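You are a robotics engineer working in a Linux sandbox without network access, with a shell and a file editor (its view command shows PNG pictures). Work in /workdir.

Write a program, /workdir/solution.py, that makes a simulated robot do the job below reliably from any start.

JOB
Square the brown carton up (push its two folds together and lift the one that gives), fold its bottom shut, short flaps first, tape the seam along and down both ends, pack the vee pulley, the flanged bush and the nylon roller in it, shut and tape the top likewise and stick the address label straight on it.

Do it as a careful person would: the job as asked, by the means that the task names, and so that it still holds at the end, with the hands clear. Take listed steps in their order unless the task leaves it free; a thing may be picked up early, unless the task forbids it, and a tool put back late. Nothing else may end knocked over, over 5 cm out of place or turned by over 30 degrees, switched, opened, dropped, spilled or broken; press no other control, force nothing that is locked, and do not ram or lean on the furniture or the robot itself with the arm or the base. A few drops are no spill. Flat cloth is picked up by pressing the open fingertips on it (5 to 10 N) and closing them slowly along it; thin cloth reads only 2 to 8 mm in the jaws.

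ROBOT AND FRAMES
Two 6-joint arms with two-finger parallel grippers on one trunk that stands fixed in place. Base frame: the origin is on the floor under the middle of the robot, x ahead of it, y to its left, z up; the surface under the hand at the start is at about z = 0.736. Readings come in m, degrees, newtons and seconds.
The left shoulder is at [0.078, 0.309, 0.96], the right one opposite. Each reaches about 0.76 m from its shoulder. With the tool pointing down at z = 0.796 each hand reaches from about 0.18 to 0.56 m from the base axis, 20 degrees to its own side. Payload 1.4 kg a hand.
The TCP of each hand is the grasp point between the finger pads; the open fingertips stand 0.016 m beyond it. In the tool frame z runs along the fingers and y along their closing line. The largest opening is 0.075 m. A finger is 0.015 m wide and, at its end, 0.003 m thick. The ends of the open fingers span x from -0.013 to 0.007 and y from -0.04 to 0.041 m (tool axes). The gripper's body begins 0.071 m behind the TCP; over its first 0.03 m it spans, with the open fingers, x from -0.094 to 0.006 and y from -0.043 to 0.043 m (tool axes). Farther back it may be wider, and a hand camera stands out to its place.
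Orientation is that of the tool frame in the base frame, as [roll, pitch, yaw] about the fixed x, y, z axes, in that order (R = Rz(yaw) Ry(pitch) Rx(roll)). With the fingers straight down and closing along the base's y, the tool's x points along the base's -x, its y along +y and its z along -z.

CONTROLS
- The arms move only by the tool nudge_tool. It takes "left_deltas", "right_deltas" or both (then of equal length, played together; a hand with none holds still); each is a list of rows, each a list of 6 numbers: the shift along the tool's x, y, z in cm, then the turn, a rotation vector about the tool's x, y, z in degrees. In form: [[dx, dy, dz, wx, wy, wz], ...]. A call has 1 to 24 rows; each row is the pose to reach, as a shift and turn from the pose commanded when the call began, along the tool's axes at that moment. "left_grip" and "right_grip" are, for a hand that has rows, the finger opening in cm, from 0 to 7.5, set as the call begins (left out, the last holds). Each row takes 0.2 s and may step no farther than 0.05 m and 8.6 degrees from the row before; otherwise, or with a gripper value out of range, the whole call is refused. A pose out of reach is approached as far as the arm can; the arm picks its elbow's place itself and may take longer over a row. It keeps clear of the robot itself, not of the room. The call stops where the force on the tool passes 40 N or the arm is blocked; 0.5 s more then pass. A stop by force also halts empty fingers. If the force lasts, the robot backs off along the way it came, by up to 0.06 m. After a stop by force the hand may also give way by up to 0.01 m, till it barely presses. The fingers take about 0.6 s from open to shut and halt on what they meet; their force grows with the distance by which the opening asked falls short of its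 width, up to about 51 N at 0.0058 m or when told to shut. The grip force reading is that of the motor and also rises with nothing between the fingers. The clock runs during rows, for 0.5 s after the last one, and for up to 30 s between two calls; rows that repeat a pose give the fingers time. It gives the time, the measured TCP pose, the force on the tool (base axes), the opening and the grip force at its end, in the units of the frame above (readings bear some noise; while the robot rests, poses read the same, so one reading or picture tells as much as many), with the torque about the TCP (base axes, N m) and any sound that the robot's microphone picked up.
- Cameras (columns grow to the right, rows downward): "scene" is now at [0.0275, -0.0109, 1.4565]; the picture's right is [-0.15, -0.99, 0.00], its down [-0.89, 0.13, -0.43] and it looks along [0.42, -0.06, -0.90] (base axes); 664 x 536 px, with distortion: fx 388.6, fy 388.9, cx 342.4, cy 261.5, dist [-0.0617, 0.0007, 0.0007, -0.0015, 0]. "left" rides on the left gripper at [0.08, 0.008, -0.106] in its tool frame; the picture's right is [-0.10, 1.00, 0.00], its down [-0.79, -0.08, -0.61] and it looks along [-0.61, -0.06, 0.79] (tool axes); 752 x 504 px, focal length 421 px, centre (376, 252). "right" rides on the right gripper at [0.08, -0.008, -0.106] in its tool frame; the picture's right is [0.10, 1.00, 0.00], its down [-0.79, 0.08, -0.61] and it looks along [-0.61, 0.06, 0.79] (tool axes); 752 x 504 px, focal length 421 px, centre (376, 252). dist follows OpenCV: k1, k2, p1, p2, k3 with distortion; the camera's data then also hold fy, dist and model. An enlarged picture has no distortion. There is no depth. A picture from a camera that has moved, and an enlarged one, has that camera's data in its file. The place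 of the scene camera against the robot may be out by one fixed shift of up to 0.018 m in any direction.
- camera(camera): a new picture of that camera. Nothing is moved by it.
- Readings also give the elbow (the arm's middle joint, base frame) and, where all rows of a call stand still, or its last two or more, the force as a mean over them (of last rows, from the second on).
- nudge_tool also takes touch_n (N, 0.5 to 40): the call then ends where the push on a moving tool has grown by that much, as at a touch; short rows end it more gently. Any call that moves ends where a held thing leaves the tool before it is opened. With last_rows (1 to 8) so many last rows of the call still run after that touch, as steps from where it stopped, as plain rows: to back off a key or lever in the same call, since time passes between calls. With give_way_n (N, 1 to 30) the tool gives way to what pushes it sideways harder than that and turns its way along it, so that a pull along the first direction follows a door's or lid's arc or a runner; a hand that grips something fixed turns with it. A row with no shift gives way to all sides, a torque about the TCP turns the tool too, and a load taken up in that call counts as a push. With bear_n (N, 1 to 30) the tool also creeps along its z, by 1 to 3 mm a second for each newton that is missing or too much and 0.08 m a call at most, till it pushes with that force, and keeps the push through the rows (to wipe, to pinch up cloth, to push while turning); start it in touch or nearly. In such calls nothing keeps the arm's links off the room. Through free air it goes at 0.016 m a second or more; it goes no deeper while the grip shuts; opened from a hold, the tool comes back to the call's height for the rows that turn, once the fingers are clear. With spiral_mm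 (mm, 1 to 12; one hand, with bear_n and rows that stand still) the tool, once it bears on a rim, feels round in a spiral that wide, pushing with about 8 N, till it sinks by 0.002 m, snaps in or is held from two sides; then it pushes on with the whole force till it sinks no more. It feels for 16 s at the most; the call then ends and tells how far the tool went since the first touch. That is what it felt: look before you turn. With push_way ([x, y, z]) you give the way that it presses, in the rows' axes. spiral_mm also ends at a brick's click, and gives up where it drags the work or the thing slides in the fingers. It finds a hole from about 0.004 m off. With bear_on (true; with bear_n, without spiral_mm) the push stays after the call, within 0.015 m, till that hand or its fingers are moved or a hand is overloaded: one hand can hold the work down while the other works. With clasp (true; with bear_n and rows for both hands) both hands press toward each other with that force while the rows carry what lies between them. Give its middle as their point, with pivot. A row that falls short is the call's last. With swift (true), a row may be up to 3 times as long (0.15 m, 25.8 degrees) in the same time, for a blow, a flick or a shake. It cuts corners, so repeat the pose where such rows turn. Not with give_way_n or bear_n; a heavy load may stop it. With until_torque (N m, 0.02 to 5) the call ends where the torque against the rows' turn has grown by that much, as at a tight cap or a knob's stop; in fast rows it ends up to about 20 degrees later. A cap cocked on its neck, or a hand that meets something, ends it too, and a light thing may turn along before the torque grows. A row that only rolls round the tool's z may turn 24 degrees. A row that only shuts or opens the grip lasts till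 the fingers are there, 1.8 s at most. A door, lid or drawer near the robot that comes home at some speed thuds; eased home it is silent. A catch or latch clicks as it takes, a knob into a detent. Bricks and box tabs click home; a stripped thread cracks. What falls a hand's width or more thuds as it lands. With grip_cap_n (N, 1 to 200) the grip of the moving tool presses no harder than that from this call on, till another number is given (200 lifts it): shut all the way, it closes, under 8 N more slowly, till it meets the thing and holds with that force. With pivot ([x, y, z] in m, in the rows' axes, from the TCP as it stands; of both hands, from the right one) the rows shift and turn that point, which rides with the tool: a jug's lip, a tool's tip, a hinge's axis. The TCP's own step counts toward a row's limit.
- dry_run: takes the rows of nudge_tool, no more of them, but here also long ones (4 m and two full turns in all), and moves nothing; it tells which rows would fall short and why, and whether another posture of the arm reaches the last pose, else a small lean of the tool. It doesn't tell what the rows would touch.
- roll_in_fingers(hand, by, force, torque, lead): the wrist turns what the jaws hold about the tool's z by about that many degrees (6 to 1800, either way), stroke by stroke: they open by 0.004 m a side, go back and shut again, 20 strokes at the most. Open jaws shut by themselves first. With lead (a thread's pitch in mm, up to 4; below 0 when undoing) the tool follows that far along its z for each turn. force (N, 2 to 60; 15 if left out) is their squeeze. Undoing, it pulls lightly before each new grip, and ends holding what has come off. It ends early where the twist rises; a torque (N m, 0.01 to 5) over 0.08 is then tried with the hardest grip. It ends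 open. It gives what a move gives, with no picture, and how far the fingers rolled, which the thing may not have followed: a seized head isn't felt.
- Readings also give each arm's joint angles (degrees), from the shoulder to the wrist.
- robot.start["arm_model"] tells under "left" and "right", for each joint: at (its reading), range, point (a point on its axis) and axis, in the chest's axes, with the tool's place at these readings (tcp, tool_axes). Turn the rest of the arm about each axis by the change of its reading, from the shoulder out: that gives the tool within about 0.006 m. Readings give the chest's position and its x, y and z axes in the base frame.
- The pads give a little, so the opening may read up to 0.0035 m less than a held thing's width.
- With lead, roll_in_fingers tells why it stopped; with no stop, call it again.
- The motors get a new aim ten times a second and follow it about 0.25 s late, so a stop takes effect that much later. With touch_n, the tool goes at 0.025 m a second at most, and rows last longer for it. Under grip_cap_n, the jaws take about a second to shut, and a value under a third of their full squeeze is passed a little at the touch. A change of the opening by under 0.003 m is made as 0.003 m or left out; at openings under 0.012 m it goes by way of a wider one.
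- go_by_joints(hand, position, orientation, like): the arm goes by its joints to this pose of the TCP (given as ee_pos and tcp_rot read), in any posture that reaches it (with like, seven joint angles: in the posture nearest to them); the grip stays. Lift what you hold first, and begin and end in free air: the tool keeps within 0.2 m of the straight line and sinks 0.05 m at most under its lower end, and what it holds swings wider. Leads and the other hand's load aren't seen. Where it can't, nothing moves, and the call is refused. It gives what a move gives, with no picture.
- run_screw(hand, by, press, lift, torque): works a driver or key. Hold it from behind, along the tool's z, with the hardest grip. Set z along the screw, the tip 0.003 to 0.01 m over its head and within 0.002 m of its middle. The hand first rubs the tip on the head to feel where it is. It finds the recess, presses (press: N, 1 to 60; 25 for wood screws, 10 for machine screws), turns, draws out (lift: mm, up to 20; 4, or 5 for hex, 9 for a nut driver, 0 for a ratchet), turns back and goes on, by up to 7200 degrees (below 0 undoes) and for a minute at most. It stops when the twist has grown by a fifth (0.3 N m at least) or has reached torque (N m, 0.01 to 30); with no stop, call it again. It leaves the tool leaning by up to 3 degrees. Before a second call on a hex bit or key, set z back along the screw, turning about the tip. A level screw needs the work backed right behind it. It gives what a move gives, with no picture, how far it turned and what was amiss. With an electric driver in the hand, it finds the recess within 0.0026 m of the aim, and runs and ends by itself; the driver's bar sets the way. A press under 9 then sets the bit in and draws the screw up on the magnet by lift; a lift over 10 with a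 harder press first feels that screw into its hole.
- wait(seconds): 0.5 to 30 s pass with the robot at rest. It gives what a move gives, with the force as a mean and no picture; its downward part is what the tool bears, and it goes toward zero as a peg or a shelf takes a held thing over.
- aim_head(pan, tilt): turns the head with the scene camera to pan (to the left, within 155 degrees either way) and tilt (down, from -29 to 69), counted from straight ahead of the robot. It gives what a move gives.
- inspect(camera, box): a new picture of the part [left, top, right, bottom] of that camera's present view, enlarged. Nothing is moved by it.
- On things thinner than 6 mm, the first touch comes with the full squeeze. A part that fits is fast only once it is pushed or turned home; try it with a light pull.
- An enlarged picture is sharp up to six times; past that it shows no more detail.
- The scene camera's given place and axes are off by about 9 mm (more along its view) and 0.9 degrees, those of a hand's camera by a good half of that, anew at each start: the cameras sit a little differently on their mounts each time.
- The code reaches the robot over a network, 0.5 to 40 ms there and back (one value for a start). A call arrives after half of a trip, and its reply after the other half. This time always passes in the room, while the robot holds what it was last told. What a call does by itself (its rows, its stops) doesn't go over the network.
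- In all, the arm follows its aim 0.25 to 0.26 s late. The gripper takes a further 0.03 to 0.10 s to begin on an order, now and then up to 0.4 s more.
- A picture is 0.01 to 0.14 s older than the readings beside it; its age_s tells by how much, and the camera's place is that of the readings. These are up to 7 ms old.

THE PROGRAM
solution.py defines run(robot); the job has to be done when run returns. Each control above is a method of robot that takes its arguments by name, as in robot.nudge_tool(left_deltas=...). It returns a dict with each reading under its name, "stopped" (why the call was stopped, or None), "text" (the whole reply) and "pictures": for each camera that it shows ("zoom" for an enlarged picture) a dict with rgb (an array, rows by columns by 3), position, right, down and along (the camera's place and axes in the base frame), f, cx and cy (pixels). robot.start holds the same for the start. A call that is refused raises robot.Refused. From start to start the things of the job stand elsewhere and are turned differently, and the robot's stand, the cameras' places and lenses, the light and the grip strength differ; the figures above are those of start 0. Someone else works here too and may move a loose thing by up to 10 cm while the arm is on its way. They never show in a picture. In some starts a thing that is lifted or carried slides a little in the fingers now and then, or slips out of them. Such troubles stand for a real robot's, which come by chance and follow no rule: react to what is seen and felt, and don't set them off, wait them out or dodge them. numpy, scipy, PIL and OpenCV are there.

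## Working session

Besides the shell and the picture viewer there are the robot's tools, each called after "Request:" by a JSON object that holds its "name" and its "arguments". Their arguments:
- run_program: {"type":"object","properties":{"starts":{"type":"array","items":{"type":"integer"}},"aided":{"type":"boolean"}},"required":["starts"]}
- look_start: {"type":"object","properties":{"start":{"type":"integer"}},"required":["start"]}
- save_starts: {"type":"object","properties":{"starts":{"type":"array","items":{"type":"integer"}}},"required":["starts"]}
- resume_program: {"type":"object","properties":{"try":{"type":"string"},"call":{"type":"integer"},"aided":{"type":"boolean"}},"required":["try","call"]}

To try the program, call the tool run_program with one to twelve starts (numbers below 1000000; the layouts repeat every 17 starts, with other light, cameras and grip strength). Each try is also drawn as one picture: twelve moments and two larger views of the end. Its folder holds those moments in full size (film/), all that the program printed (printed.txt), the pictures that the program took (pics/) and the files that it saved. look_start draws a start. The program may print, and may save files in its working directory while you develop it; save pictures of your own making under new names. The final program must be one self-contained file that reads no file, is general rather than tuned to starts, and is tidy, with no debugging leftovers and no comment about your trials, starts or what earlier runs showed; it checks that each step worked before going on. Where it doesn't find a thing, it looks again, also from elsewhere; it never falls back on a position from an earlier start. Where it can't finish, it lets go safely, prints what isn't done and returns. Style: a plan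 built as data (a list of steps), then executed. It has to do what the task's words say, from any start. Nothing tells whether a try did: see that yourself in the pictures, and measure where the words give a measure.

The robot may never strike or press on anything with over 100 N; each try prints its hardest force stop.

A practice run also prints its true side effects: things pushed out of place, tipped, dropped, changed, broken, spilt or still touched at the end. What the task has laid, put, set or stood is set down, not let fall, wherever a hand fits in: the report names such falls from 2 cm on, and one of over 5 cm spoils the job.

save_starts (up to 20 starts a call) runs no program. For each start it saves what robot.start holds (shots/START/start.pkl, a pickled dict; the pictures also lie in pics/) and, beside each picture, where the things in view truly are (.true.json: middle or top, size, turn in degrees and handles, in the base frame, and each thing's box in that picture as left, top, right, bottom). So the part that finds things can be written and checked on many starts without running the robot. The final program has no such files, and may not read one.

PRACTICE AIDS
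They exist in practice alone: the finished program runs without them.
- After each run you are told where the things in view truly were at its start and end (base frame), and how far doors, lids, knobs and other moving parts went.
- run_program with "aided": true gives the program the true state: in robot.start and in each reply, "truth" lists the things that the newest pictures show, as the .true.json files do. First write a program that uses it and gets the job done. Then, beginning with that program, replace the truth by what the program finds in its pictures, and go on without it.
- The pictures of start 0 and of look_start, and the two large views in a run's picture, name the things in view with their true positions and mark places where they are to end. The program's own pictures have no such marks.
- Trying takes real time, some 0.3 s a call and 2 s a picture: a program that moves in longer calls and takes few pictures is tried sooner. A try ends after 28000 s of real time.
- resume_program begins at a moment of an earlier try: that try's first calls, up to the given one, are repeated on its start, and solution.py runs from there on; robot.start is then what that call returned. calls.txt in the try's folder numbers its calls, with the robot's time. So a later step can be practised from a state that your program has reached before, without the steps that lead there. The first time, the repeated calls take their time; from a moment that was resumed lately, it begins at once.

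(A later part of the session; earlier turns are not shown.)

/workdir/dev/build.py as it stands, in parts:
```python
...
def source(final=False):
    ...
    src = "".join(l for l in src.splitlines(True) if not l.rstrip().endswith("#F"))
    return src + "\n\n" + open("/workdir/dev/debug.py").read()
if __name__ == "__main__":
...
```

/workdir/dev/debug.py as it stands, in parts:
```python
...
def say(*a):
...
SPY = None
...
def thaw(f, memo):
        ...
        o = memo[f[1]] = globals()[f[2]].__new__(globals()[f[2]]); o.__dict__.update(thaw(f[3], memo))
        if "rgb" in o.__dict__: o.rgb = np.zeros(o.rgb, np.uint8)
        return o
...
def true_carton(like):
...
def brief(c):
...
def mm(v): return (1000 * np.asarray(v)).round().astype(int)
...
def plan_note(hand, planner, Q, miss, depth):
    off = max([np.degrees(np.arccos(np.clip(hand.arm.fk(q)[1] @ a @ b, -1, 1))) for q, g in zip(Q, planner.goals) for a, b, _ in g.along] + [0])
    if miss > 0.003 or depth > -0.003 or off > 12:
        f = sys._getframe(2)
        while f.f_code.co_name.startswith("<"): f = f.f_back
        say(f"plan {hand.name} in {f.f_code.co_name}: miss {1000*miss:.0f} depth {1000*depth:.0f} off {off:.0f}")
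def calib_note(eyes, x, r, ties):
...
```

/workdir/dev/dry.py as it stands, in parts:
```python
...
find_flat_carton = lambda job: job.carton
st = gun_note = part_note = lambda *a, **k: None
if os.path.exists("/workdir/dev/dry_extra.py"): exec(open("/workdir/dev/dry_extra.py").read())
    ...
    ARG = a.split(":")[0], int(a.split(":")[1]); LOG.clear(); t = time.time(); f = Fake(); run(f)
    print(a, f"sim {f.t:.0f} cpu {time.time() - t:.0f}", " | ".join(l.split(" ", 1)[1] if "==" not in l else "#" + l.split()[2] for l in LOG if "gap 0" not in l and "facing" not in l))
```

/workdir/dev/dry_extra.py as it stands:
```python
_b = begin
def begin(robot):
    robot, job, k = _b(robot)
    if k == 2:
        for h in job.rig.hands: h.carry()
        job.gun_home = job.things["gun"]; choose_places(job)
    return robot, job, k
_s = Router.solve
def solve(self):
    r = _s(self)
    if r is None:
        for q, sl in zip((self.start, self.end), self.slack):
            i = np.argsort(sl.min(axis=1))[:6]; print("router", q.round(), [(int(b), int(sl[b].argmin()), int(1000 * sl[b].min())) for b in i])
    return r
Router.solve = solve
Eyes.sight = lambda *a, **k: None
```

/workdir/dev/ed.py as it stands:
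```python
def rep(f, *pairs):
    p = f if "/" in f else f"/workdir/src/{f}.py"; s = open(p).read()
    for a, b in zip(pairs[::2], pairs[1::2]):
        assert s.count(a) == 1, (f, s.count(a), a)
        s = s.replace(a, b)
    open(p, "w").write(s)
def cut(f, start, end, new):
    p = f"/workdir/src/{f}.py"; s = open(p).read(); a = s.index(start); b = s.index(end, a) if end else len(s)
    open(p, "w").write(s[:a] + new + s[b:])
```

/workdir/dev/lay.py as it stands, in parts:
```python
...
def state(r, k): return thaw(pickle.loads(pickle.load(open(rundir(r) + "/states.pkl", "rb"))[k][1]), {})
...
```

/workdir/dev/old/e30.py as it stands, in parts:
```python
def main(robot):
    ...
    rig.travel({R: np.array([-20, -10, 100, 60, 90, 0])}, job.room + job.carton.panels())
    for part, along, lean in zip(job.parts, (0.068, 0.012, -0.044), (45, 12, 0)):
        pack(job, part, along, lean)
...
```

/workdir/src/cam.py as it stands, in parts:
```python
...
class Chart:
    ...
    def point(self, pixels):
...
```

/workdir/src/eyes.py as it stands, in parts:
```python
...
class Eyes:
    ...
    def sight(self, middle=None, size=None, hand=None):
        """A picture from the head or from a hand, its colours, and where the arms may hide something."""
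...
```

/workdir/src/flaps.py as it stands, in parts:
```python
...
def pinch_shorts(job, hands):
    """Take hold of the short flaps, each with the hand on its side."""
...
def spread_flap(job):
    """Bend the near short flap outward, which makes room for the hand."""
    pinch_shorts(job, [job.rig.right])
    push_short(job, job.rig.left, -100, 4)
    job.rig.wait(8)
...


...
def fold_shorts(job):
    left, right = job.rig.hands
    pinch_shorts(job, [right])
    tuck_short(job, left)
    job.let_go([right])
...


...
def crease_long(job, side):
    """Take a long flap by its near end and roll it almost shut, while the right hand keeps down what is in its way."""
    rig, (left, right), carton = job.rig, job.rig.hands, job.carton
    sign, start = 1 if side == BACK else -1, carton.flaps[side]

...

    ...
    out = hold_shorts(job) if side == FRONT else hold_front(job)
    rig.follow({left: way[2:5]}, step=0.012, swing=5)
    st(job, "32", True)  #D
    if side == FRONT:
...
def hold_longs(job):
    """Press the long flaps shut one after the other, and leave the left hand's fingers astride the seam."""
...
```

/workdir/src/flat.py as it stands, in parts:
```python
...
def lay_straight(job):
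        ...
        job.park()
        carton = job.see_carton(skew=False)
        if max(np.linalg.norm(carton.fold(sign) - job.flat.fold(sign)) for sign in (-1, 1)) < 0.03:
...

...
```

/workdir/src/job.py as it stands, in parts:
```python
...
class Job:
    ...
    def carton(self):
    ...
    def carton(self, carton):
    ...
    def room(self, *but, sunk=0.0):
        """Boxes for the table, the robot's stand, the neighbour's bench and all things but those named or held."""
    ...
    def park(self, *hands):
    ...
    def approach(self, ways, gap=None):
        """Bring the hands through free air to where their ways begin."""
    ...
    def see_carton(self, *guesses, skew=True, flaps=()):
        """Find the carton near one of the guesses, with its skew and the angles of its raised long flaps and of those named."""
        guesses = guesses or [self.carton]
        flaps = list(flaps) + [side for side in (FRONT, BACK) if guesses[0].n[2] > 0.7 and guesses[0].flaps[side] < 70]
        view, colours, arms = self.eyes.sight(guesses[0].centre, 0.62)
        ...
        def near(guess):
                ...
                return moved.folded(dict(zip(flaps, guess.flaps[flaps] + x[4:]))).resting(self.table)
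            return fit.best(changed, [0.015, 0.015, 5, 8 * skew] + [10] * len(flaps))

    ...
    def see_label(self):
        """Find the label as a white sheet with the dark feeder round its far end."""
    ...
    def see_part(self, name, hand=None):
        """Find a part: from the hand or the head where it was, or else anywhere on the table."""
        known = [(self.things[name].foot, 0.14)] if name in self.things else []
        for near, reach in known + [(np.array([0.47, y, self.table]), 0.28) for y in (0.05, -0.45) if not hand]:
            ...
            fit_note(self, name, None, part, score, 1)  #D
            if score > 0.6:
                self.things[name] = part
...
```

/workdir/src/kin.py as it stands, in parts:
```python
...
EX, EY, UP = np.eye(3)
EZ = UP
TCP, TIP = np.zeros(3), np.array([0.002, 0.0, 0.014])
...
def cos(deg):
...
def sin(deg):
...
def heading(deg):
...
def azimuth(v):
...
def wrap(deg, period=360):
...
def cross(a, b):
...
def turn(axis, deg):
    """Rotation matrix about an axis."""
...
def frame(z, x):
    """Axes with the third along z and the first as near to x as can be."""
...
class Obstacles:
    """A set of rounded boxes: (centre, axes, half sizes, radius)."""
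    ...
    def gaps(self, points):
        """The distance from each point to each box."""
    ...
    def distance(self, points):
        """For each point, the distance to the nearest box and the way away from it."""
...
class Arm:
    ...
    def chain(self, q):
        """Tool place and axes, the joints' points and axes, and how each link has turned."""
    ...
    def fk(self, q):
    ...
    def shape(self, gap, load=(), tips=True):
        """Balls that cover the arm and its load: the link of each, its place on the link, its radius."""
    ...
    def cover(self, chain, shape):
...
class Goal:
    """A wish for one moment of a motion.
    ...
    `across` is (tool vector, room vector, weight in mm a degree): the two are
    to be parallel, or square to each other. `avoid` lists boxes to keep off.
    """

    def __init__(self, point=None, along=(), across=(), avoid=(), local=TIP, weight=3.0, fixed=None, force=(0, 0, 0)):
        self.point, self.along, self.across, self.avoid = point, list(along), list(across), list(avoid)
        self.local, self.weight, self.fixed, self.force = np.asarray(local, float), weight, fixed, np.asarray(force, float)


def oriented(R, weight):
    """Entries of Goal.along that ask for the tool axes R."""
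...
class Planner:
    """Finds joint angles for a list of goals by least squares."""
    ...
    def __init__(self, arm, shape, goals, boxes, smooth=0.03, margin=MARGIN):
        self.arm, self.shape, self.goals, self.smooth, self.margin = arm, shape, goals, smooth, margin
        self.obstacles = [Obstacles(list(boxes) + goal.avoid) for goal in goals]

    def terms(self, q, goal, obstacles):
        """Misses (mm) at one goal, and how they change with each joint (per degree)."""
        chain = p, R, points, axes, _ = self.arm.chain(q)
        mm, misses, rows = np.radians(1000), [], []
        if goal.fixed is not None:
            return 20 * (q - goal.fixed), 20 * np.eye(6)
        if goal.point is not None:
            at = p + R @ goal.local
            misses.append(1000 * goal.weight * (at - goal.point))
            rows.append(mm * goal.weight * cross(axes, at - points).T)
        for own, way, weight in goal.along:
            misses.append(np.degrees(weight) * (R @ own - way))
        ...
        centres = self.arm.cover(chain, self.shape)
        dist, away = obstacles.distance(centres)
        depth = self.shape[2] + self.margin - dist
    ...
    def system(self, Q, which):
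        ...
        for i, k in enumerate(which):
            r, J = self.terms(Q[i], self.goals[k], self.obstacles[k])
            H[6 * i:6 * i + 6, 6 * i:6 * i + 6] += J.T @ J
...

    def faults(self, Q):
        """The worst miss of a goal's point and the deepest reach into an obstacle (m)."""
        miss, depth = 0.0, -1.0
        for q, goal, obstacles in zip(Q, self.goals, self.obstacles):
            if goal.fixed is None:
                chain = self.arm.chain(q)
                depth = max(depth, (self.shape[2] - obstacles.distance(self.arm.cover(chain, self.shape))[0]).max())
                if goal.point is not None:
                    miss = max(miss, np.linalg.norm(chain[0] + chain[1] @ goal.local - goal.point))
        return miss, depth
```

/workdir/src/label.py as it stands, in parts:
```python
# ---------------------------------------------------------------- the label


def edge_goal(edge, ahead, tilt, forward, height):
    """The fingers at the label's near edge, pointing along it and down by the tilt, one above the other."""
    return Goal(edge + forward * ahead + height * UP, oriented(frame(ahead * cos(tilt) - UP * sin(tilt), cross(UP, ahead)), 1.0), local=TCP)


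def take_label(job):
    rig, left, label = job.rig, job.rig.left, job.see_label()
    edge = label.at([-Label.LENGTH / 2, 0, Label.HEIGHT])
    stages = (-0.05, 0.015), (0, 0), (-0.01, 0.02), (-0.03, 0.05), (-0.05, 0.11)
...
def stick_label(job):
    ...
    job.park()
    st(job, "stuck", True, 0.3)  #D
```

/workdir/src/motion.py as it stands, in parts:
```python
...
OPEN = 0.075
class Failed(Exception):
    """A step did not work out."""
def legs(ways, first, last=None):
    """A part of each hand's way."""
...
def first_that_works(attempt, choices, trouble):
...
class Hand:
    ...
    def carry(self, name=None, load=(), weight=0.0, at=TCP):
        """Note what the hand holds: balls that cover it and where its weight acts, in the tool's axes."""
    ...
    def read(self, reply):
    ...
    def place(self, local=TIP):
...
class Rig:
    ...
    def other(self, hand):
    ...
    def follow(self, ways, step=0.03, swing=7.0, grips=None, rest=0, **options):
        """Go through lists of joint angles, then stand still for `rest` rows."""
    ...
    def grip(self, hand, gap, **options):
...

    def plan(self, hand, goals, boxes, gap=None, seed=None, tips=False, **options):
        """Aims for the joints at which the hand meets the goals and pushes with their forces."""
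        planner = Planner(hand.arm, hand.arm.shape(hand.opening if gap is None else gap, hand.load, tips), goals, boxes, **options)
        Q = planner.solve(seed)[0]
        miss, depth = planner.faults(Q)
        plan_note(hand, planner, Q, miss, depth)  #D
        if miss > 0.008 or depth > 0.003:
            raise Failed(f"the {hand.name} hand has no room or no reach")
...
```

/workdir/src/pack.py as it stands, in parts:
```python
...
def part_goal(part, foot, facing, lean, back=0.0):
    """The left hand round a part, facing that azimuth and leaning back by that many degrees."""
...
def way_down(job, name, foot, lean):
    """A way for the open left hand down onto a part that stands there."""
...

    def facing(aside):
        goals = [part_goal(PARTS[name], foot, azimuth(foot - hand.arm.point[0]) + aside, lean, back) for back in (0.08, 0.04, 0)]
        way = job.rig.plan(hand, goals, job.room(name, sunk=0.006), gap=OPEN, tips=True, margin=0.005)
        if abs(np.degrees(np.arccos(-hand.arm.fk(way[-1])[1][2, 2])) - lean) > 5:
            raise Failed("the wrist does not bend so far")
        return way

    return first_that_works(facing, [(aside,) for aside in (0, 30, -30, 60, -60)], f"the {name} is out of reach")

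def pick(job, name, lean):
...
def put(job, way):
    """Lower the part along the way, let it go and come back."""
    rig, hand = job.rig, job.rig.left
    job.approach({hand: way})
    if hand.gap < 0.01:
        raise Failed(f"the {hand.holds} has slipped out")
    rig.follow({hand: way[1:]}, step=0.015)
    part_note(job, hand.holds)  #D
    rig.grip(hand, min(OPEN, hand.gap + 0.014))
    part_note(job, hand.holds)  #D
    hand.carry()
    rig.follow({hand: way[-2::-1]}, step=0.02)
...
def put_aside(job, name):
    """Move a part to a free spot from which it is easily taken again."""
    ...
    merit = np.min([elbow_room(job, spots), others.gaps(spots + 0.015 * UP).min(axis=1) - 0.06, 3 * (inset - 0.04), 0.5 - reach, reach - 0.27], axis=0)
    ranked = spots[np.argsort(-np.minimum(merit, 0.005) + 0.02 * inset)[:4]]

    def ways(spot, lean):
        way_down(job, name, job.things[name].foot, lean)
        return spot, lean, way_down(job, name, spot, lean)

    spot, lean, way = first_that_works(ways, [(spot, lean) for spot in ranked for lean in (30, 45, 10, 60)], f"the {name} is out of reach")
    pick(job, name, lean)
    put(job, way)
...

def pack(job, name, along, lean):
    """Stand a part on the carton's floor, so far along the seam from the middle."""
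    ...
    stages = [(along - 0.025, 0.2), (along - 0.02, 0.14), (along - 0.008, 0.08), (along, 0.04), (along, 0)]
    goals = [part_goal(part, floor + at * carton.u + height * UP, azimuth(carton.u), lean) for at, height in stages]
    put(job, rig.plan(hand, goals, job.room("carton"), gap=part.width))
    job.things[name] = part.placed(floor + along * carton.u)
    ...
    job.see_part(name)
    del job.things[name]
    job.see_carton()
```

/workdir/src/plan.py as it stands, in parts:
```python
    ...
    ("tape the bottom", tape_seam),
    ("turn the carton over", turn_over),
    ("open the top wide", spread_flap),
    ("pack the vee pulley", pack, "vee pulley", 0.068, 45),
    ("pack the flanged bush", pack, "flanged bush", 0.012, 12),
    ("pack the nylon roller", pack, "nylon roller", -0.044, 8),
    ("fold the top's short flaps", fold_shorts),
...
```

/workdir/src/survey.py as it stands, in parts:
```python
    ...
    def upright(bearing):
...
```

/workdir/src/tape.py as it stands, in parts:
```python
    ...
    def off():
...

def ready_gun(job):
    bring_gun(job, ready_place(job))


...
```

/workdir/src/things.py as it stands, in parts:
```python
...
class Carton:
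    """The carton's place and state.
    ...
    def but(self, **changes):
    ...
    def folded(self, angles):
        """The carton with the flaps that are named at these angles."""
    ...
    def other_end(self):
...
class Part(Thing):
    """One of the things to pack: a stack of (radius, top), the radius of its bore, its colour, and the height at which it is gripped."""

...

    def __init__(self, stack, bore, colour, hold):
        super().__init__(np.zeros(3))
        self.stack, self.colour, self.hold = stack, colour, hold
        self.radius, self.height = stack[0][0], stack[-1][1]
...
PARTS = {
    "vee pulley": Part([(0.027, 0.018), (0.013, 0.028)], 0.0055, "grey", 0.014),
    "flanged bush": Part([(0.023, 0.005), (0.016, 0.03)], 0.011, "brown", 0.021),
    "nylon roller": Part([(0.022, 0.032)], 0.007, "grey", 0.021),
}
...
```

```bash
cd /workdir && grep -rn "router" dev/dry_extra.py | cut -c1-200; sed -n '/^class Arm/,/^class Obstacles/p' src/kin.py | sed -n '1,200p' | grep -v '^\s*$' | head -90
```

```text
13:            i = np.argsort(sl.min(axis=1))[:6]; print("router", q.round(), [(int(b), int(sl[b].argmin()), int(1000 * sl[b].min())) for b in i])
class Arm:
    """Kinematics and shape of one arm, from the model that the robot gives."""
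    LIVE = [0, 1, 3, 4, 5, 6]
    STRETCHED = 20
    UPRIGHT = np.array([0.0, 0, 90, 90, 90, 0])
    LEVERS = np.array([1.0, 1, 0.9, 0.5, 0.5, 0.3])
    FRICTION = np.array([0.2, 0.6, 0.4, 0.5, 0.45, 0.4])
    STIFFNESS = np.array([80.0, 80, 80, 10, 10, 10])
    def __init__(self, model, chest):
        self.at, self.range, point, axis = (np.array(model[key], float)[self.LIVE] for key in ("at", "range", "point", "axis"))
        self.range[2, 0] = self.STRETCHED
        tool = Rot.from_matrix(np.array(model["tool_axes"]).T).as_matrix()
        self._set(np.array(model["tcp"]) + chest, tool, point + chest, np.array([unit(a) for a in axis]))
        self._set(*self.chain(self.UPRIGHT)[:4])
        self.at = self.UPRIGHT
    def _set(self, tcp, tool, point, axis):
        self.tcp, self.tool, self.point, self.axis = tcp, tool, point, axis
        self.K = np.array([[[0, -z, y], [z, 0, -x], [-y, x, 0]] for x, y, z in axis])
        self.KK = self.K @ self.K
    def bent(self, offsets, tilts):
        """This arm with its joints' zeros and axes off by so many degrees."""
        arm = copy.copy(self)
        arm.at = self.at - offsets
        arm._set(self.tcp, self.tool, self.point, np.array([unit(a) for a in self.axis + np.radians(tilts)]))
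        return arm
    def chain(self, q):
        """Tool place and axes, the joints' points and axes, and how each link has turned."""
        a = np.radians(np.asarray(q) - self.at)[:, None, None]
        steps = np.eye(3) + np.sin(a) * self.K + (1 - np.cos(a)) * self.KK
        R, t = np.eye(3), np.zeros(3)
        points, axes, turns = np.empty((6, 3)), np.empty((6, 3)), np.empty((6, 3, 3))
        for i in range(6):
            points[i], axes[i] = R @ self.point[i] + t, R @ self.axis[i]
            turns[i] = R = R @ steps[i]
            t = points[i] - R @ self.point[i]
        return R @ self.tcp + t, R @ self.tool, points, axes, turns
    def fk(self, q):
        return self.chain(q)[:2]
    def jac(self, q):
        p, R, points, axes, _ = self.chain(q)
        return p, R, np.vstack([cross(axes, p - points).T, axes.T])
    def ik(self, p, R, q, margin=1.5):
        """Joint angles near q for a tool pose, and what they miss it by (m)."""
        lo, hi = self.range[:, 0] + margin, self.range[:, 1] - margin
        q = np.clip(q, lo, hi)
        for _ in range(40):
            p0, R0, J = self.jac(q)
            e = np.r_[p - p0, 0.1 * rotvec(R @ R0.T)]
            miss = np.linalg.norm(e)
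            if miss < 1e-5:
                break
            J[3:] *= 0.1
            pull = J.T @ e
            J[:, ((q <= lo) & (pull < 0)) | ((q >= hi) & (pull > 0))] = 0
            step = np.degrees(np.linalg.solve(J.T @ J + (1e-6 + 0.05 * miss ** 2) * np.eye(6), J.T @ e))
            new = np.clip(q + step * min(1, 20 / max(np.abs(step).max(), 1e-9)), lo, hi)
            if np.abs(new - q).max() < 1e-3:
                break
            q = new
        return q, miss
    def shape(self, gap, load=(), tips=True):
        """Balls that cover the arm and its load: the link of each, its place on the link, its radius."""
        finger = [(0.0, 0.002, 0.010, 0.005), (-0.004, 0.003, -0.006, 0.008)] if tips else []
        finger += [(-0.022, 0.002, -0.016, 0.009), (-0.004, 0.008, -0.028, 0.012), (-0.04, 0.006, -0.034, 0.012),
                   (-0.006, 0.023, -0.052, 0.013), (-0.04, 0.023, -0.052, 0.013), (-0.078, 0.006, -0.056, 0.013)]
        tool = [(x, s * (gap / 2 + y), z, r) for x, y, z, r in finger for s in (1, -1)]
        tool += [(x, y, -0.072, 0.016) for x in (-0.009, -0.044, -0.079) for y in (-0.03, 0, 0.03)]
        tool += [(-0.044, 0, z, 0.033) for z in (-0.105, -0.135, -0.166)]
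        tool += [(0.088, 0, -0.114, 0.019), (0.055, 0, -0.117, 0.01), (0.02, 0, -0.12, 0.01)] + list(load)
        balls = [(5, self.tcp + self.tool @ b[:3], b[3]) for b in tool]
        shoulder, elbow, wrist = self.point[1:4]
        balls += [(3, wrist + [x, 0, -0.074], 0.036) for x in (0.035, 0.07)] + [(3, wrist, 0.046)]
        balls += [(2, wrist - [x, 0, 0], r) for x, r in ((0.05, 0.036), (0.1, 0.036), (0.15, 0.042), (0.2, 0.055), (0.245, 0.07))]
        balls += [(1, shoulder + (elbow - shoulder) * t, r) for t, r in ((0.5, 0.05), (0.75, 0.055), (1.0, 0.065))]
        link, place, radius = (np.array(part) for part in zip(*balls))
        return link, place - self.point[link], radius
    def cover(self, chain, shape):
        link, place, _ = shape
        return chain[2][link] + np.einsum("bij,bj->bi", chain[4][link], place)
    def sweep(self, Q, shape):
        return np.array([self.cover(self.chain(q), shape) for q in Q])
class Router:
    """Finds a way through free air between two postures, on a road map of random postures."""
    def __init__(self, arm, shape, boxes, start, end, margin):
        self.arm, self.shape, self.obstacles = arm, shape, Obstacles(boxes)
        self.start, self.end, self.margin = start, end, margin
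        self.anchors = arm.sweep([start, end], shape)
        self.slack = self.obstacles.gaps(self.anchors) - shape[2][:, None] - 0.002
    def free(self, Q):
        """Which postures keep the margin; near the two ends, less of it is asked."""
```

```bash
cd /workdir && sed -i 's/\[:6\]; print("router"/[:2]; say("router"/' dev/dry_extra.py && cat > /tmp/a.py <<'E'
exec(open("/workdir/dev/lay.py").read())
def test(job, carton, place, seam, p0, p1, toe, spotu=-0.025):
    rig = job.rig; job.carton = carton
    level = frame(UP, cross(carton.w, UP)); swing = wrap(seam - azimuth(level[:, 0]))
    spot = -0.012 * EZ + spotu * level[:, 0] @ carton.axes
    def rolled(share, clear):
        axes = turn(UP, share * swing) @ turn(carton.w, 90 * share) @ carton.axes
        return carton.but(centre=carton.centre + share * (place - carton.centre), axes=axes).resting(job.table + clear)
    def at(hand, share, clear, squeeze, out=0.0):
        moved = rolled(share, clear); p = p0 + (p1 - p0) * share
        ahead = turn(UP, share * swing) @ level @ [cos(p), 0, -sin(p)]
        inward = -hand.side * moved.w
        tool = frame(ahead * cos(toe[hand.side]) + inward * sin(toe[hand.side]), cross(moved.w, ahead))
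        return Goal(moved.centre + moved.axes @ spot - (carton.SHORT / 2 + 0.003 + out) * inward, oriented(tool, 0.3))
    stages = [(0, 0, 0, 0.035), (0, 0, 0), (0, 0.025, 7)] + [(share, 0.025, 7) for share in (0.5, 1)] + [(1, 0, 0), (1, 0.005, 0, 0.035)]
    out = ""
    for h in rig.hands:
        goals = [at(h, *s) for s in stages]; sh = h.arm.shape(0, (), False)
        P = Planner(h.arm, sh, goals, job.room("carton")); Q = P.solve()[0]
        offs = [int(max(np.degrees(np.arccos(np.clip(h.arm.fk(q)[1] @ a @ b, -1, 1))) for a, b, _ in g.along)) for q, g in zip(Q, goals)]
        cl = min((Obstacles(rolled(*s[:2]).boxes()).gaps(h.arm.cover(h.arm.chain(q), sh)).min(axis=1) - sh[2]).min() for q, s in zip(Q, stages))
        out += f" {h.name[0]} {mm(P.faults(Q))} cl {mm(cl)} {offs}"
    return out, rolled(1, 0)
for r in ("64_0", "64_2", "64_4"):
    job = state(r, 2); up = job.upright.folded(dict.fromkeys(range(4), 90)); az = azimuth(up.u)
    for n in PARTS: del job.things[n]
    print(r, brief(up), job.things["label"].foot)
    for p0, toe in ((15, {1: 38, -1: 38}), (30, {1: 38, -1: 38}), (30, {1: 30, -1: 50}), (35, {1: 30, -1: 60}), (20, {1: 30, -1: 70})):
        a, c = test(job, up, up.centre, az + 20, p0, 95, toe); b, c = test(job, c, up.centre, az, p0, 95, toe)
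        print(p0, list(toe.values()), a, "|", b)
E
python3 /tmp/a.py
```

```text
64_0 [ 0.389 -0.122  0.857] az=-47 nz=0 th=90 [90 90 90 90] [0.459 0.155 0.734]
15 [38, 38]  l [ 0 -8] cl 7 [18, 1, 2, 0, 5, 3, 5] r [ 0 -7] cl -17 [40, 21, 16, 1, 1, 0, 0] |  l [  0 -33] cl 5 [0, 0, 2, 0, 23, 22, 25] r [ 0 -7] cl -13 [40, 33, 45, 2, 0, 0, 0]
30 [38, 38]  l [ 0 -8] cl 7 [5, 0, 1, 0, 5, 3, 5] r [ 0 -7] cl -10 [36, 17, 16, 1, 1, 0, 0] |  l [  0 -40] cl 5 [0, 0, 1, 1, 23, 22, 25] r [ 0 -7] cl -14 [43, 26, 32, 0, 0, 0, 0]
30 [30, 50]  l [ 0 -8] cl 0 [3, 0, 1, 0, 6, 5, 6] r [ 0 -7] cl -6 [47, 28, 35, 1, 1, 0, 0] |  l [  0 -42] cl -4 [0, 0, 1, 0, 22, 21, 23] r [ 0 -8] cl 8 [27, 21, 19, 2, 0, 0, 3]
35 [30, 60]  l [  0 -11] cl 0 [0, 0, 1, 0, 6, 5, 6] r [ 0 -7] cl -7 [46, 43, 35, 1, 1, 0, 0] |  l [  0 -42] cl -4 [0, 0, 1, 0, 22, 21, 23] r [ 0 -8] cl 11 [19, 15, 13, 5, 1, 1, 11]
20 [30, 70]  l [ 0 -8] cl 0 [6, 0, 1, 0, 6, 5, 6] r [ 0 -8] cl 4 [40, 33, 30, 5, 0, 0, 0] |  l [  0 -42] cl -4 [0, 0, 1, 0, 22, 21, 23] r [ 0 -8] cl 12 [17, 18, 17, 15, 4, 7, 18]
64_2 [ 0.438 -0.078  0.865] az=-40 nz=0 th=90 [90 90 90 90] [0.637 0.043 0.742]
15 [38, 38]  l [  0 -35] cl 7 [0, 0, 2, 0, 5, 3, 5] r [ 0 -8] cl 6 [7, 1, 2, 0, 1, 0, 0] |  l [  0 -33] cl 5 [0, 0, 2, 0, 23, 22, 25] r [  0 -31] cl -3 [18, 11, 9, 0, 0, 0, 0]
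30 [38, 38]  l [  0 -52] cl 7 [0, 0, 1, 0, 5, 3, 5] r [  0 -12] cl 7 [3, 0, 1, 0, 1, 0, 0] |  l [  0 -43] cl 5 [0, 0, 1, 1, 23, 22, 25] r [  0 -30] cl 7 [7, 1, 1, 0, 0, 0, 0]
30 [30, 50]  l [  0 -54] cl 0 [0, 0, 1, 0, 7, 5, 6] r [ 0 -9] cl 10 [12, 4, 2, 0, 1, 0, 0] |  l [  0 -46] cl -4 [0, 0, 1, 0, 22, 21, 24] r [  0 -38] cl 11 [8, 3, 1, 0, 0, 0, 0]
35 [30, 60]  l [  0 -54] cl 0 [0, 0, 1, 0, 7, 5, 6] r [  0 -11] cl 11 [15, 8, 6, 0, 1, 0, 0] |  l [  0 -46] cl -4 [0, 0, 1, 0, 22, 21, 24] r [  0 -28] cl 15 [2, 0, 0, 1, 0, 0, 0]
20 [30, 70]  l [  0 -49] cl 0 [0, 0, 1, 0, 7, 5, 6] r [  0 -28] cl 10 [23, 16, 14, 0, 1, 0, 0] |  l [  0 -46] cl -4 [0, 0, 1, 0, 22, 21, 24] r [  0 -18] cl 15 [6, 7, 4, 1, 0, 0, 0]
64_4 [ 0.389 -0.122  0.867] az=-47 nz=0 th=90 [90 90 90 90] [0.486 0.125 0.744]
15 [38, 38]  l [ 0 -8] cl 7 [5, 0, 2, 0, 6, 4, 5] r [ 1 -7] cl -13 [41, 19, 38, 1, 1, 0, 0] |  l [  0 -33] cl 5 [0, 0, 2, 0, 23, 22, 25] r [ 0 -7] cl -15 [39, 32, 42, 1, 0, 0, 0]
30 [38, 38]  l [ 0 -8] cl 7 [3, 0, 1, 0, 5, 4, 5] r [ 0 -7] cl -8 [39, 16, 27, 0, 1, 0, 0] |  l [  0 -42] cl 5 [0, 0, 1, 1, 23, 22, 25] r [ 0 -7] cl -17 [40, 37, 29, 0, 0, 0, 0]
30 [30, 50]  l [  0 -15] cl 0 [0, 0, 1, 0, 7, 5, 6] r [ 0 -7] cl -6 [42, 39, 32, 0, 1, 0, 0] |  l [  0 -45] cl -4 [0, 0, 1, 0, 22, 21, 24] r [ 0 -8] cl 8 [26, 21, 19, 1, 0, 0, 1]
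35 [30, 60]  l [  0 -23] cl 0 [0, 0, 1, 0, 7, 5, 6] r [ 0 -7] cl -5 [42, 40, 32, 1, 1, 0, 0] |  l [  0 -45] cl -4 [0, 0, 1, 0, 22, 21, 24] r [ 0 -8] cl 11 [18, 15, 13, 2, 0, 1, 8]
20 [30, 70]  l [ 0 -8] cl 0 [0, 0, 1, 0, 7, 5, 6] r [ 0 -7] cl 4 [55, 32, 30, 2, 0, 0, 0] |  l [  0 -45] cl -4 [0, 0, 1, 0, 22, 21, 24] r [ 0 -8] cl 13 [16, 18, 16, 12, 5, 5, 16]
```

```bash
cd /workdir && cat > src/turn.py <<'E'
# ---------------------------------------------------------------- moving the whole carton


def seam_of(carton):
    """The azimuth along the carton's long walls, however it is rolled."""
    return azimuth(cross(carton.w, UP))


def carried(job, carton, place, seam, roll, share=1.0, clear=0.0):
    """The carton on its way to a place and heading, while it rolls away from the robot by so many degrees."""
    axes = turn(UP, share * wrap(seam - seam_of(carton))) @ turn(carton.w, share * roll) @ carton.axes
    return carton.but(centre=carton.centre + share * (place - carton.centre), axes=axes).resting(job.table + clear)


def clasp_ways(job, carton, place, seam, roll):
    """Ways for both hands to clasp the carton by its long walls, carry it and let it go."""
    spot = -0.012 * EZ - 0.025 * heading(seam_of(carton)) @ carton.axes if roll else 0.02 * UP @ carton.axes
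    pitches, lift = ((20, 95), 0.025) if roll else ((65, 65), 0.012)

    def at(hand, share, clear, squeeze, out=0.0):
        moved, pitch = carried(job, carton, place, seam, roll, share, clear), np.interp(share, [0, 1], pitches)
        ahead, inward = heading(seam_of(moved)) * cos(pitch) - UP * sin(pitch), -hand.side * moved.w
        tool = frame(ahead * cos(38) + inward * sin(38), cross(moved.w, ahead))
        return Goal(moved.centre + moved.axes @ spot - (Carton.SHORT / 2 + 0.003 + out) * inward, oriented(tool, 0.3), force=squeeze * inward)

    stages = [(0, 0, 0, 0.035), (0, 0, 0), (0, 0, 7)] + [(share, lift, 7) for share in np.linspace(0, 1, 5)]
    stages += [(1, -0.004, 7), (1, 0, 0), (1, 0.005, 0, 0.035)]
    slack = [15 if roll else 30] * 4 + [30] * 7
    return {h: job.rig.plan(h, [at(h, *stage) for stage in stages], job.room("carton"), gap=0, within=slack, margin=0.016) for h in job.rig.hands}


def clasp(job, place, seam, roll=0):
    rig, carton = job.rig, job.carton
    ways = clasp_ways(job, carton, place, seam, roll)
    job.approach(ways, 0)
    rig.follow(legs(ways, 1, 3), step=0.01)
    st(job, "clasped")  #D
    rig.follow(legs(ways, 3, 9), step=0.015, swing=4)
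    st(job, "down", True)  #D
    rig.follow(legs(ways, 9), step=0.01)
    job.carton = carried(job, carton, place, seam, roll)
    job.park()
    job.see_carton(job.carton, carton)


def carton_ready(job):
    """Look at the carton and, if it has strayed, put it back at the work place."""
    goal = job.upright
    job.park()
    carton = job.see_carton()
    if np.linalg.norm((carton.centre - goal.centre)[:2]) > 0.025 or abs(wrap(seam_of(carton) - seam_of(goal))) > 9:
        clasp(job, goal.centre, seam_of(goal))
    return job.carton


def turning_place(job):
    """A place and heading at which both hands have room to roll the carton."""
    def tried(place, seam):
        standing = carried(job, job.carton, place, seam, 0)
        feet = np.vstack(standing.hulls())
        if min(map(job.inset, feet)) < 0.005 or Obstacles(job.room("carton", sunk=1)).gaps(feet).min() < 0.025:
            raise Failed("no room")
        clasp_ways(job, standing, place, seam, 90)
        return place, seam

    shifts = sorted((np.array([x, y, 0]) for x in (0, 0.025, 0.05, -0.025) for y in (0, -0.03, 0.03, -0.06)), key=np.linalg.norm)
    return first_that_works(tried, [(job.upright.centre + shift, seam) for shift in shifts for seam in (-20, -8)], "there is no room to turn the carton")


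def tip_over(job, facing):
    """Roll the carton a quarter turn, after which its taped end faces sideways (0) or down (-1)."""
    job.park()
    carton = job.carton
    if job.see_carton(carton, carried(job, carton, carton.centre, seam_of(carton), 90)).n[2] > facing + 0.5:
        end = (job.upright.centre, seam_of(job.upright)) if facing else turning_place(job)
        try:
            clasp_ways(job, job.carton, *end, 90)
        except Failed:
            clasp(job, *turning_place(job))
        clasp(job, *end, 90)
    if job.carton.n[2] > facing + 0.5:
        raise Failed("the carton has not tipped")
    if facing:
        job.carton = job.carton.other_end()
E
cat > /tmp/e.py <<'E'
exec(open("/workdir/dev/ed.py").read())
cut("kin", "    def faults(self, Q):", None, '''    def faults(self, Q):
        """At each goal: the miss of its point and the deepest reach into an obstacle (m), and the miss of its attitude (degrees)."""
        faults = []
        for q, goal, obstacles in zip(Q, self.goals, self.obstacles):
            chain = p, R, *_ = self.arm.chain(q)
            depth = (self.shape[2] - obstacles.distance(self.arm.cover(chain, self.shape))[0]).max()
            askew = np.degrees(np.arccos(min([1] + [R @ own @ way for own, way, _ in goal.along])))
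            faults.append([np.linalg.norm(p + R @ goal.local - goal.point), depth, askew])
        return np.transpose(faults)
''')
rep("kin", '''    to be parallel, or square to each other. `avoid` lists boxes to keep off.
    """

    def __init__(self, point=None, along=(), across=(), avoid=(), local=TIP, weight=3.0, fixed=None, force=(0, 0, 0)):
        self.point, self.along, self.across, self.avoid = point, list(along), list(across), list(avoid)
        self.local, self.weight, self.fixed, self.force = np.asarray(local, float), weight, fixed, np.asarray(force, float)
''', '''    to be parallel, or square to each other. The point pushes with `force`.
    """

    def __init__(self, point, along=(), across=(), local=TIP, weight=3.0, force=(0, 0, 0)):
        self.point, self.along, self.across = point, list(along), list(across)
        self.local, self.weight, self.force = np.asarray(local, float), weight, np.asarray(force, float)
''', '''        self.obstacles = [Obstacles(list(boxes) + goal.avoid) for goal in goals]

    def terms(self, q, goal, obstacles):''', '''        self.obstacles = Obstacles(boxes)

    def terms(self, q, goal):''', '''        mm, misses, rows = np.radians(1000), [], []
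        if goal.fixed is not None:
            return 20 * (q - goal.fixed), 20 * np.eye(6)
        if goal.point is not None:
            at = p + R @ goal.local
            misses.append(1000 * goal.weight * (at - goal.point))
            rows.append(mm * goal.weight * cross(axes, at - points).T)
''', '''        mm, at = np.radians(1000), p + R @ goal.local
        misses, rows = [1000 * goal.weight * (at - goal.point)], [mm * goal.weight * cross(axes, at - points).T]
''', "dist, away = obstacles.distance(centres)", "dist, away = self.obstacles.distance(centres)", "self.goals[k], self.obstacles[k])", "self.goals[k])",
"for q, goal, obstacles in zip(Q, self.goals, self.obstacles):", "for q, goal in zip(Q, self.goals):", "(self.shape[2] - obstacles.distance(", "(self.shape[2] - self.obstacles.distance(")
rep("motion", "seed=None, tips=False, **options):\n        \"\"\"Aims for the joints at which the hand meets the goals and pushes with their forces.\"\"\"",
 "seed=None, tips=False, within=180, **options):\n        \"\"\"Aims for the joints at which the hand meets the goals, within so many degrees, and pushes with their forces.\"\"\"",
'''        miss, depth = planner.faults(Q)
        plan_note(hand, planner, Q, miss, depth)  #D
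        if miss > 0.008 or depth > 0.003:''', '''        miss, depth, askew = planner.faults(Q)
        plan_note(hand, planner, Q, miss.max(), depth.max())  #D
        if miss.max() > 0.008 or depth.max() > 0.003 or np.any(askew > within):''')
rep("job", "if guesses[0].n[2] > 0.7 and guesses[0].flaps[side] < 70]", "if 15 < guesses[0].flaps[side] < 70]",
"the angles of its raised long flaps", "the angles of its half shut long flaps",
"[0.015, 0.015, 5, 8 * skew]", "[0.015, 0.015, 5, 8 * (skew and guess.flaps[::2].max() < 90)]")
rep("things", '''its colour, and the height at which it is gripped."""''', '''and its colour.

    It is gripped `hold` above its foot by a hand that leans back by `lean`, as its place in the carton asks.
    """''', "the radius of its bore, and its colour", "the radius of its bore and its colour",
"colour, hold):\n", "colour, hold, lean):\n", "self.stack, self.colour, self.hold = stack, colour, hold", "self.stack, self.colour, self.hold, self.lean = stack, colour, hold, lean",
'"grey", 0.014)', '"grey", 0.014, 45)', '"brown", 0.021)', '"brown", 0.021, 12)', '"grey", 0.021)', '"grey", 0.021, 8)')
rep("job", "known = [(self.things[name].foot, 0.14)] if", "known = [(self.things[name].foot, 0.03 if hand else 0.14)] if", "if score > 0.6:", "if score > (0.4 if hand else 0.72):")
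cut("pack", "    def facing(aside):", "    return first_that", '''    def facing(aside):
        goals = [part_goal(PARTS[name], foot, azimuth(foot - hand.arm.point[0]) + aside, lean, back) for back in (0.08, 0.04, 0)]
        job.rig.plan(hand, goals, job.room(*job.things, sunk=0.02), gap=OPEN, within=6, margin=0.02)
        return job.rig.plan(hand, goals, job.room(name, sunk=0.006), gap=OPEN, tips=True, within=6, margin=0.006)

''')
rep("pack", '''0.02 * inset)[:4]]

    def ways(spot, lean):
        way_down(job, name, job.things[name].foot, lean)
        return spot, lean, way_down(job, name, spot, lean)

    spot, lean, way = first_that_works(ways, [(spot, lean) for spot in ranked for lean in (30, 45, 10, 60)], f"the {name} is out of reach")
''', '''0.02 * inset)[:25]]

    def at_spot(spot, lean):
        way_down(job, name, spot, PARTS[name].lean)
        return spot, lean, way_down(job, name, spot, lean)

    def leaning(lean):
        way_down(job, name, job.things[name].foot, lean)
        return first_that_works(at_spot, [(spot, lean) for spot in ranked], "no free spot")

    spot, lean, way = first_that_works(leaning, [(30,), (45,), (10,), (60,)], f"the {name} is out of reach")
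''', "def pack(job, name, along, lean):", "def pack(job, name, along):", '''    rig, hand = job.rig, job.rig.left
    part = job.see_part(name)
    try:
        way_down(job, name, part.foot, lean)
    except Failed:
        put_aside(job, name)
    pick(job, name, lean)
    carton = job.carton
''', '''    hand, carton, part = job.rig.left, carton_ready(job), job.see_part(name)
    try:
        way_down(job, name, part.foot, part.lean)
    except Failed:
        put_aside(job, name)
    pick(job, name, part.lean)
''', "azimuth(carton.u), lean) for", "azimuth(carton.u), part.lean) for", "put(job, rig.plan(", "put(job, job.rig.plan(", "    del job.things[name]\n    job.see_carton()\n", "    del job.things[name]\n")
rep("plan", '''    ("turn the carton over", turn_over),
''', '''    ("tip the carton on its end", tip_over, 0),
    ("tip it on its bottom", tip_over, -1),
''', ", 0.068, 45)", ", 0.068)", ", 0.012, 12)", ", 0.012)", ", -0.044, 8)", ", -0.044)")
rep("flaps", '''room for the hand."""
''', '''room for the hand."""
    carton_ready(job)
''', '''    left, right = job.rig.hands
    pinch_shorts(job, [right])''', '''    left, right = job.rig.hands
    carton_ready(job)
    pinch_shorts(job, [right])''', '''job.rig, job.rig.hands, job.carton
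    sign, start''', '''job.rig, job.rig.hands, carton_ready(job)
    sign, start''', '''    rig.follow({left: way[2:5]}, step=0.012, swing=5)
''', '''    job.carton = carton.folded({side: max(start, 20)})
    rig.follow({left: way[2:5]}, step=0.012, swing=5)
''')
rep("tape", "    ready_gun(job)\n    hold_longs(job)", "    ready_gun(job)\n    carton_ready(job)\n    hold_longs(job)")
rep("label", "job.see_carton(skew=False)", "carton_ready(job)")
E
python3 /tmp/e.py; grep -n "fixed\|avoid" src/*.py | cut -c1-120; python3 dev/dry.py 64_0:2 64_2:2 64_3:2 64_4:2 64_5:2 64_6:2 | sed 's/| plan left in fold_ways[^|]*//g; s/| touch[^|]*| seated[^|]*//g' | cut -c1-1300
```

```text
src/job.py:28:        fixed = [block([-1, -2, 0], [2, 2, self.table - sunk]), block([-0.2, -0.43, 0], [0.165, 0.43, 0.91
src/job.py:31:        return fixed + [b for name, thing in self.things.items() if name not in but for b in thing.boxes()
src/survey.py:85:    fixed = Obstacles([b for name in ("leaflet", "label", "gun") for b in job.things[name].boxes()])
src/survey.py:88:        return np.maximum(room - fixed.gaps(points).min(axis=1), 0).max()Traceback (most recent call last):
  File "/workdir/dev/dry.py", line 36, in <module>
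    ARG = a.split(":")[0], int(a.split(":")[1]); LOG.clear(); t = time.time(); f = Fake(); run(f)
                                                                                           ~~~^^^
  File "src", line 2222, in run
  File "src", line 2133, in run
  File "src", line 2120, in attempt
  File "src", line 2025, in pack
AttributeError: 'Part' object has no attribute 'lean'
```

```bash
cd /workdir && python3 - <<'E'
exec(open("/workdir/dev/ed.py").read())
rep("dev/debug.py", '''        if "rgb" in o.__dict__''', '''        if f[2] == "Part": o.__dict__.update({k: v for p in PARTS.values() if p.radius == o.radius for k, v in p.__dict__.items() if k not in ("foot", "axes")})
        if "rgb" in o.__dict__''', '''        say(f"plan {hand.name} in''', '''        if f.f_code.co_name in ("facing", "clasp_ways") and "clasp" not in [f.f_back.f_code.co_name]: return
        say(f"plan {hand.name} in''', "or off > 12:", "or off > 20:")
rep("dev/dry.py", '''and "facing" not in l''', '''and "touch" not in l and "seated" not in l''')
E
python3 dev/dry.py 64_0:2 64_2:2 64_3:2 64_4:2 64_5:2 64_6:2 | sed 's/ | #/#/g' | cut -c1-1300
```

```text
64_0:2 sim 906 cpu 11 places [ 0.42 -0.2   0.74] [ 0.389 -0.122  0.857] az=-47 nz=0 th=90 [0 0 0 0]#2#3#4#5#6#7#8 | ARMS CLOSE 20 ['let_go', 'fold_shorts', 'attempt']#9#10#11#12#13 | plan left in clasp_ways: miss 0 depth -26 off 25#14#15 | plan left in pack: miss 3 depth 3 off 0#16#17#18 | ARMS CLOSE 23 ['let_go', 'fold_shorts', 'attempt']#19 | router [ 43.  17. 153. -68.  66.  39.] [(28, 1, 4), (0, 7, 19)] | router [-25. -10. 100.  60.  90.   0.] [(39, 1, 127), (28, 1, 175)]#20 | plan left in crease_long: miss 1 depth -6 off 21#21#22#23#24
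64_2:2 sim 874 cpu 9 places [ 0.45  -0.17   0.748] [ 0.438 -0.078  0.865] az=-40 nz=0 th=90 [0 0 0 0]#2#3#4#5#6#7#8 | ARMS CLOSE 20 ['let_go', 'fold_shorts', 'attempt']#9#10#11#12#13 | plan left in clasp_ways: miss 0 depth -30 off 25#14#15 | plan left in pack: miss 3 depth 3 off 0#16#17#18 | ARMS CLOSE 23 ['let_go', 'fold_shorts', 'attempt']#19#20#21#22 | plan left in take_label: miss 3 depth -2 off 33#23#24
64_3:2 sim 870 cpu 9 places [ 0.43 -0.22  0.74] [ 0.411 -0.104  0.857] az=-44 nz=0 th=90 [0 0 0 0]#2#3#4#5#6#7#8 | ARMS CLOSE 21 ['let_go', 'fold_shorts', 'attempt']#9#10#11#12#13 | plan left in clasp_ways: miss 0 depth -33 off 25#14#15 | plan left in pack: miss 3 depth 3 off 0#16#17#18 | ARMS CLOSE 23 ['let_go', 'fold_shorts', 'attempt']#19#20#21#22#23#24
64_4:2 sim 902 cpu 10 places [ 0.43  -0.23   0.751] [ 0.389 -0.122  0.867] az=-47 nz=0 th=90 [0 0 0 0]#2#3#4#5#6#7#8 | ARMS CLOSE 20 ['let_go', 'fold_shorts', 'attempt']#9 | plan right in hold_shorts: miss 0 depth -111 off 20#10#11#12#13 | plan left in clasp_ways: miss 0 depth -42 off 25#14#15 | plan left in pack: miss 3 depth 3 off 0#16#17#18 | ARMS CLOSE 23 ['let_go', 'fold_shorts', 'attempt']#19#20#21#22#23#24
64_5:2 sim 900 cpu 9 places [ 0.41 -0.17  0.74] [ 0.411 -0.104  0.857] az=-44 nz=0 th=90 [0 0 0 0]#2#3#4#5#6#7#8 | ARMS CLOSE 21 ['let_go', 'fold_shorts', 'attempt']#9#10#11#12#13 | plan left in clasp_ways: miss 0 depth -32 off 25#14#15 | plan left in pack: miss 3 depth 3 off 0#16#17#18 | ARMS CLOSE 23 ['let_go', 'fold_shorts', 'attempt']#19#20#21#22#23#24
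64_6:2 sim 888 cpu 9 places [ 0.42  -0.22   0.751] [ 0.418 -0.098  0.868] az=-43 nz=0 th=90 [0 0 0 0]#2#3#4#5#6#7#8 | ARMS CLOSE 20 ['let_go', 'fold_shorts', 'attempt']#9#10#11#12#13 | plan left in clasp_ways: miss 0 depth -35 off 25#14#15 | plan left in pack: miss 3 depth 3 off 0#16#17#18 | ARMS CLOSE 23 ['let_go', 'fold_shorts', 'attempt']#19#20#21#22 | plan left in take_label: miss 4 depth 2 off 38#23#24
```

```bash
cd /workdir && cat > /tmp/e.py <<'E'
exec(open("/workdir/dev/ed.py").read())
rep("pack", 'goals, job.room("carton"), gap=part.width)', 'goals, job.room("carton", sunk=0.02), gap=part.width)')
cut("label", "def edge_goal", "    spots = ", '''def label_way(job, label, aside, tilt, stages, gap, *but):
    """The left hand's way at a label's near edge, with one finger above the other.

    The fingers point `aside` of the label's length and down by `tilt`. Each stage is a shift along the label and a height.
    """
    along, ahead = label.axes[:, 0], turn(UP, aside) @ label.axes[:, 0]
    edge, tool = label.at([-Label.LENGTH / 2, 0, Label.HEIGHT]), frame(ahead * cos(tilt) - UP * sin(tilt), cross(UP, ahead))
    goals = [Goal(edge + forward * along + height * UP, oriented(tool, 1.0), local=TCP) for forward, height in stages]
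    return job.rig.plan(job.rig.left, goals, job.room(*but), gap=gap, within=4, margin=0.012)


def take_label(job, way):
    rig, left = job.rig, job.rig.left
    job.approach({left: way}, 0.03)
    rig.follow({left: way[1:2]}, step=0.01)
    rig.grip(left, 0, grip_cap_n=200)
    rig.follow({left: way[2:]}, step=0.007)
    down = left.arm.fk(left.q)[1].T @ -UP
    left.carry(None, [(*(0.04 * EZ + 0.005 * down), 0.04), (*(0.075 * EZ + 0.02 * down), 0.04)])
    st(job, "label taken", "left")  #D
    job.eyes.sight(hand=left)  #D


def stick_label(job):
    """Lay the label along the seam on the middle of a long flap, and dab it down with the other hand."""
    rig, (left, right), carton, label = job.rig, job.rig.hands, carton_ready(job), job.see_label()
    middle = carton.rim + 0.035 * carton.w + Carton.BOARD / 2 * UP
    stuck = label.placed(middle - Label.HEIGHT * UP, carton.axes)

    def ways(aside):
        return label_way(job, label, aside, 15, PEEL, 0.03, "label"), label_way(job, stuck, aside, 30, LAY, 0, "carton")

    peel, way = first_that_works(ways, [(0,), (-15,), (-30,), (15,), (-45,)], "the label is out of reach")
''')
rep("label", "- the label\n\n\n", '''- the label

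PEEL = (-0.05, 0.015), (0, 0), (-0.01, 0.02), (-0.03, 0.05), (-0.05, 0.11)
LAY = (0, 0.11), (0.02, 0.06), (0.008, 0.035), (0.002, 0.012), (0.002, 0.018), (-0.03, 0.018), (-0.06, 0.06)


''', "    take_label(job)\n    job.approach({left: way})\n", "    take_label(job, peel)\n    job.approach({left: way})\n    job.eyes.sight(middle + 0.1 * UP, 0.3); job.eyes.sight(hand=left)  #D\n",
'''    st(job, "stuck", True, 0.3)  #D
''', '''    job.eyes.sight(middle, 0.3)  #D
    label_note(job)  #D
''', "    def ways(aside):\n", "    def ways(aside):\n        say('aside', aside)  #D\n")
open("/workdir/dev/debug.py", "a").write('''def label_note(job):
    t, c = SPY.fresh.get("address label"), true_carton(job.carton)
    if t and c: say("LABEL", mm(c.axes.T @ (t["centre"] - c.rim)), round(wrap(t["yaw"] - azimuth(c.u), 90), 1), t.get("tilt"))
''')
E
python3 /tmp/e.py; sed -i 's/^st = gun_note/Eyes.sight = lambda *a, **k: None\nst = gun_note/' dev/dry.py; python3 dev/dry.py 64_2:2 64_6:2 | sed 's/ | #/#/g' | cut -c1-1300; python3 dev/build.py
```

```text
Could not stick the label on: the label is out of reach.
64_2:2 sim 803 cpu 9 places [ 0.45  -0.17   0.748] [ 0.438 -0.078  0.865] az=-40 nz=0 th=90 [0 0 0 0]#2#3#4#5#6#7#8 | ARMS CLOSE 20 ['let_go', 'fold_shorts', 'attempt']#9#10#11#12#13 | plan left in clasp_ways: miss 0 depth -30 off 25#14#15#16#17#18 | ARMS CLOSE 23 ['let_go', 'fold_shorts', 'attempt']#19#20#21#22 | aside 0 | plan left in label_way: miss 3 depth -6 off 36 | aside -15 | plan left in label_way: miss 2 depth -8 off 23 | aside -30 | aside 15 | plan left in label_way: miss 2 depth -6 off 26 | aside -45 | FAILED the label is out of reach <- stick_label first_that_works | aside 0 | plan left in label_way: miss 3 depth -6 off 36 | aside -15 | plan left in label_way: miss 2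 depth -8 off 23 | aside -30 | aside 15 | plan left in label_way: miss 2 depth -6 off 26 | aside -45 | FAILED the label is out of reach <- stick_label first_that_works | aside 0 | plan left in label_way: miss 3 depth -6 off 36 | aside -15 | plan left in label_way: miss 2 depth -8 off 23 | aside -30 | aside 15 | plan left in label_way: miss 2 depth -6 off 26 | aside -45 | FAILED the label is out of reach <- stick_label first_that_works
Could not stick the label on: the label is out of reach.
64_6:2 sim 816 cpu 8 places [ 0.42  -0.22   0.751] [ 0.418 -0.098  0.868] az=-43 nz=0 th=90 [0 0 0 0]#2#3#4#5#6#7#8 | ARMS CLOSE 20 ['let_go', 'fold_shorts', 'attempt']#9#10#11#12#13 | plan left in clasp_ways: miss 0 depth -35 off 25#14#15#16#17#18 | ARMS CLOSE 23 ['let_go', 'fold_shorts', 'attempt']#19#20#21#22 | aside 0 | plan left in label_way: miss 5 depth -2 off 41 | aside -15 | plan left in label_way: miss 4 depth -5 off 39 | aside -30 | plan left in label_way: miss 3 depth -2 off 32 | aside 15 | plan left in label_way: miss 5 depth -4 off 42 | aside -45 | plan left in label_way: miss 2 depth -4 off 20 | FAILED the label is out of reach <- stick_label first_that_works | aside 0 | plan left in label_way: miss 5 depth -2 off 41 | aside -15 | plan left in label_way: miss 4 depth -5 off 39 | aside -30 | plan left in label_way: miss 3 depth -2 off 32 | aside 15 | plan left in label_way: miss 5 depth -4 off 42 | aside -45 | plan left in label_way: miss 2 depth -4 off 20 | FAILED the label is out of reach <- stick_label first_that_works | aside 0 | plan left in label_way: miss 5 depth -2 off 41 | aside -15 | plan left in label_way: miss 4 depth -5 off 39 | aside -30 | plan left in label_way: miss 3 depth -2 off 32 | aside 15 | plan left in label_way: miss 5 depth -4 off 42 | aside
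```

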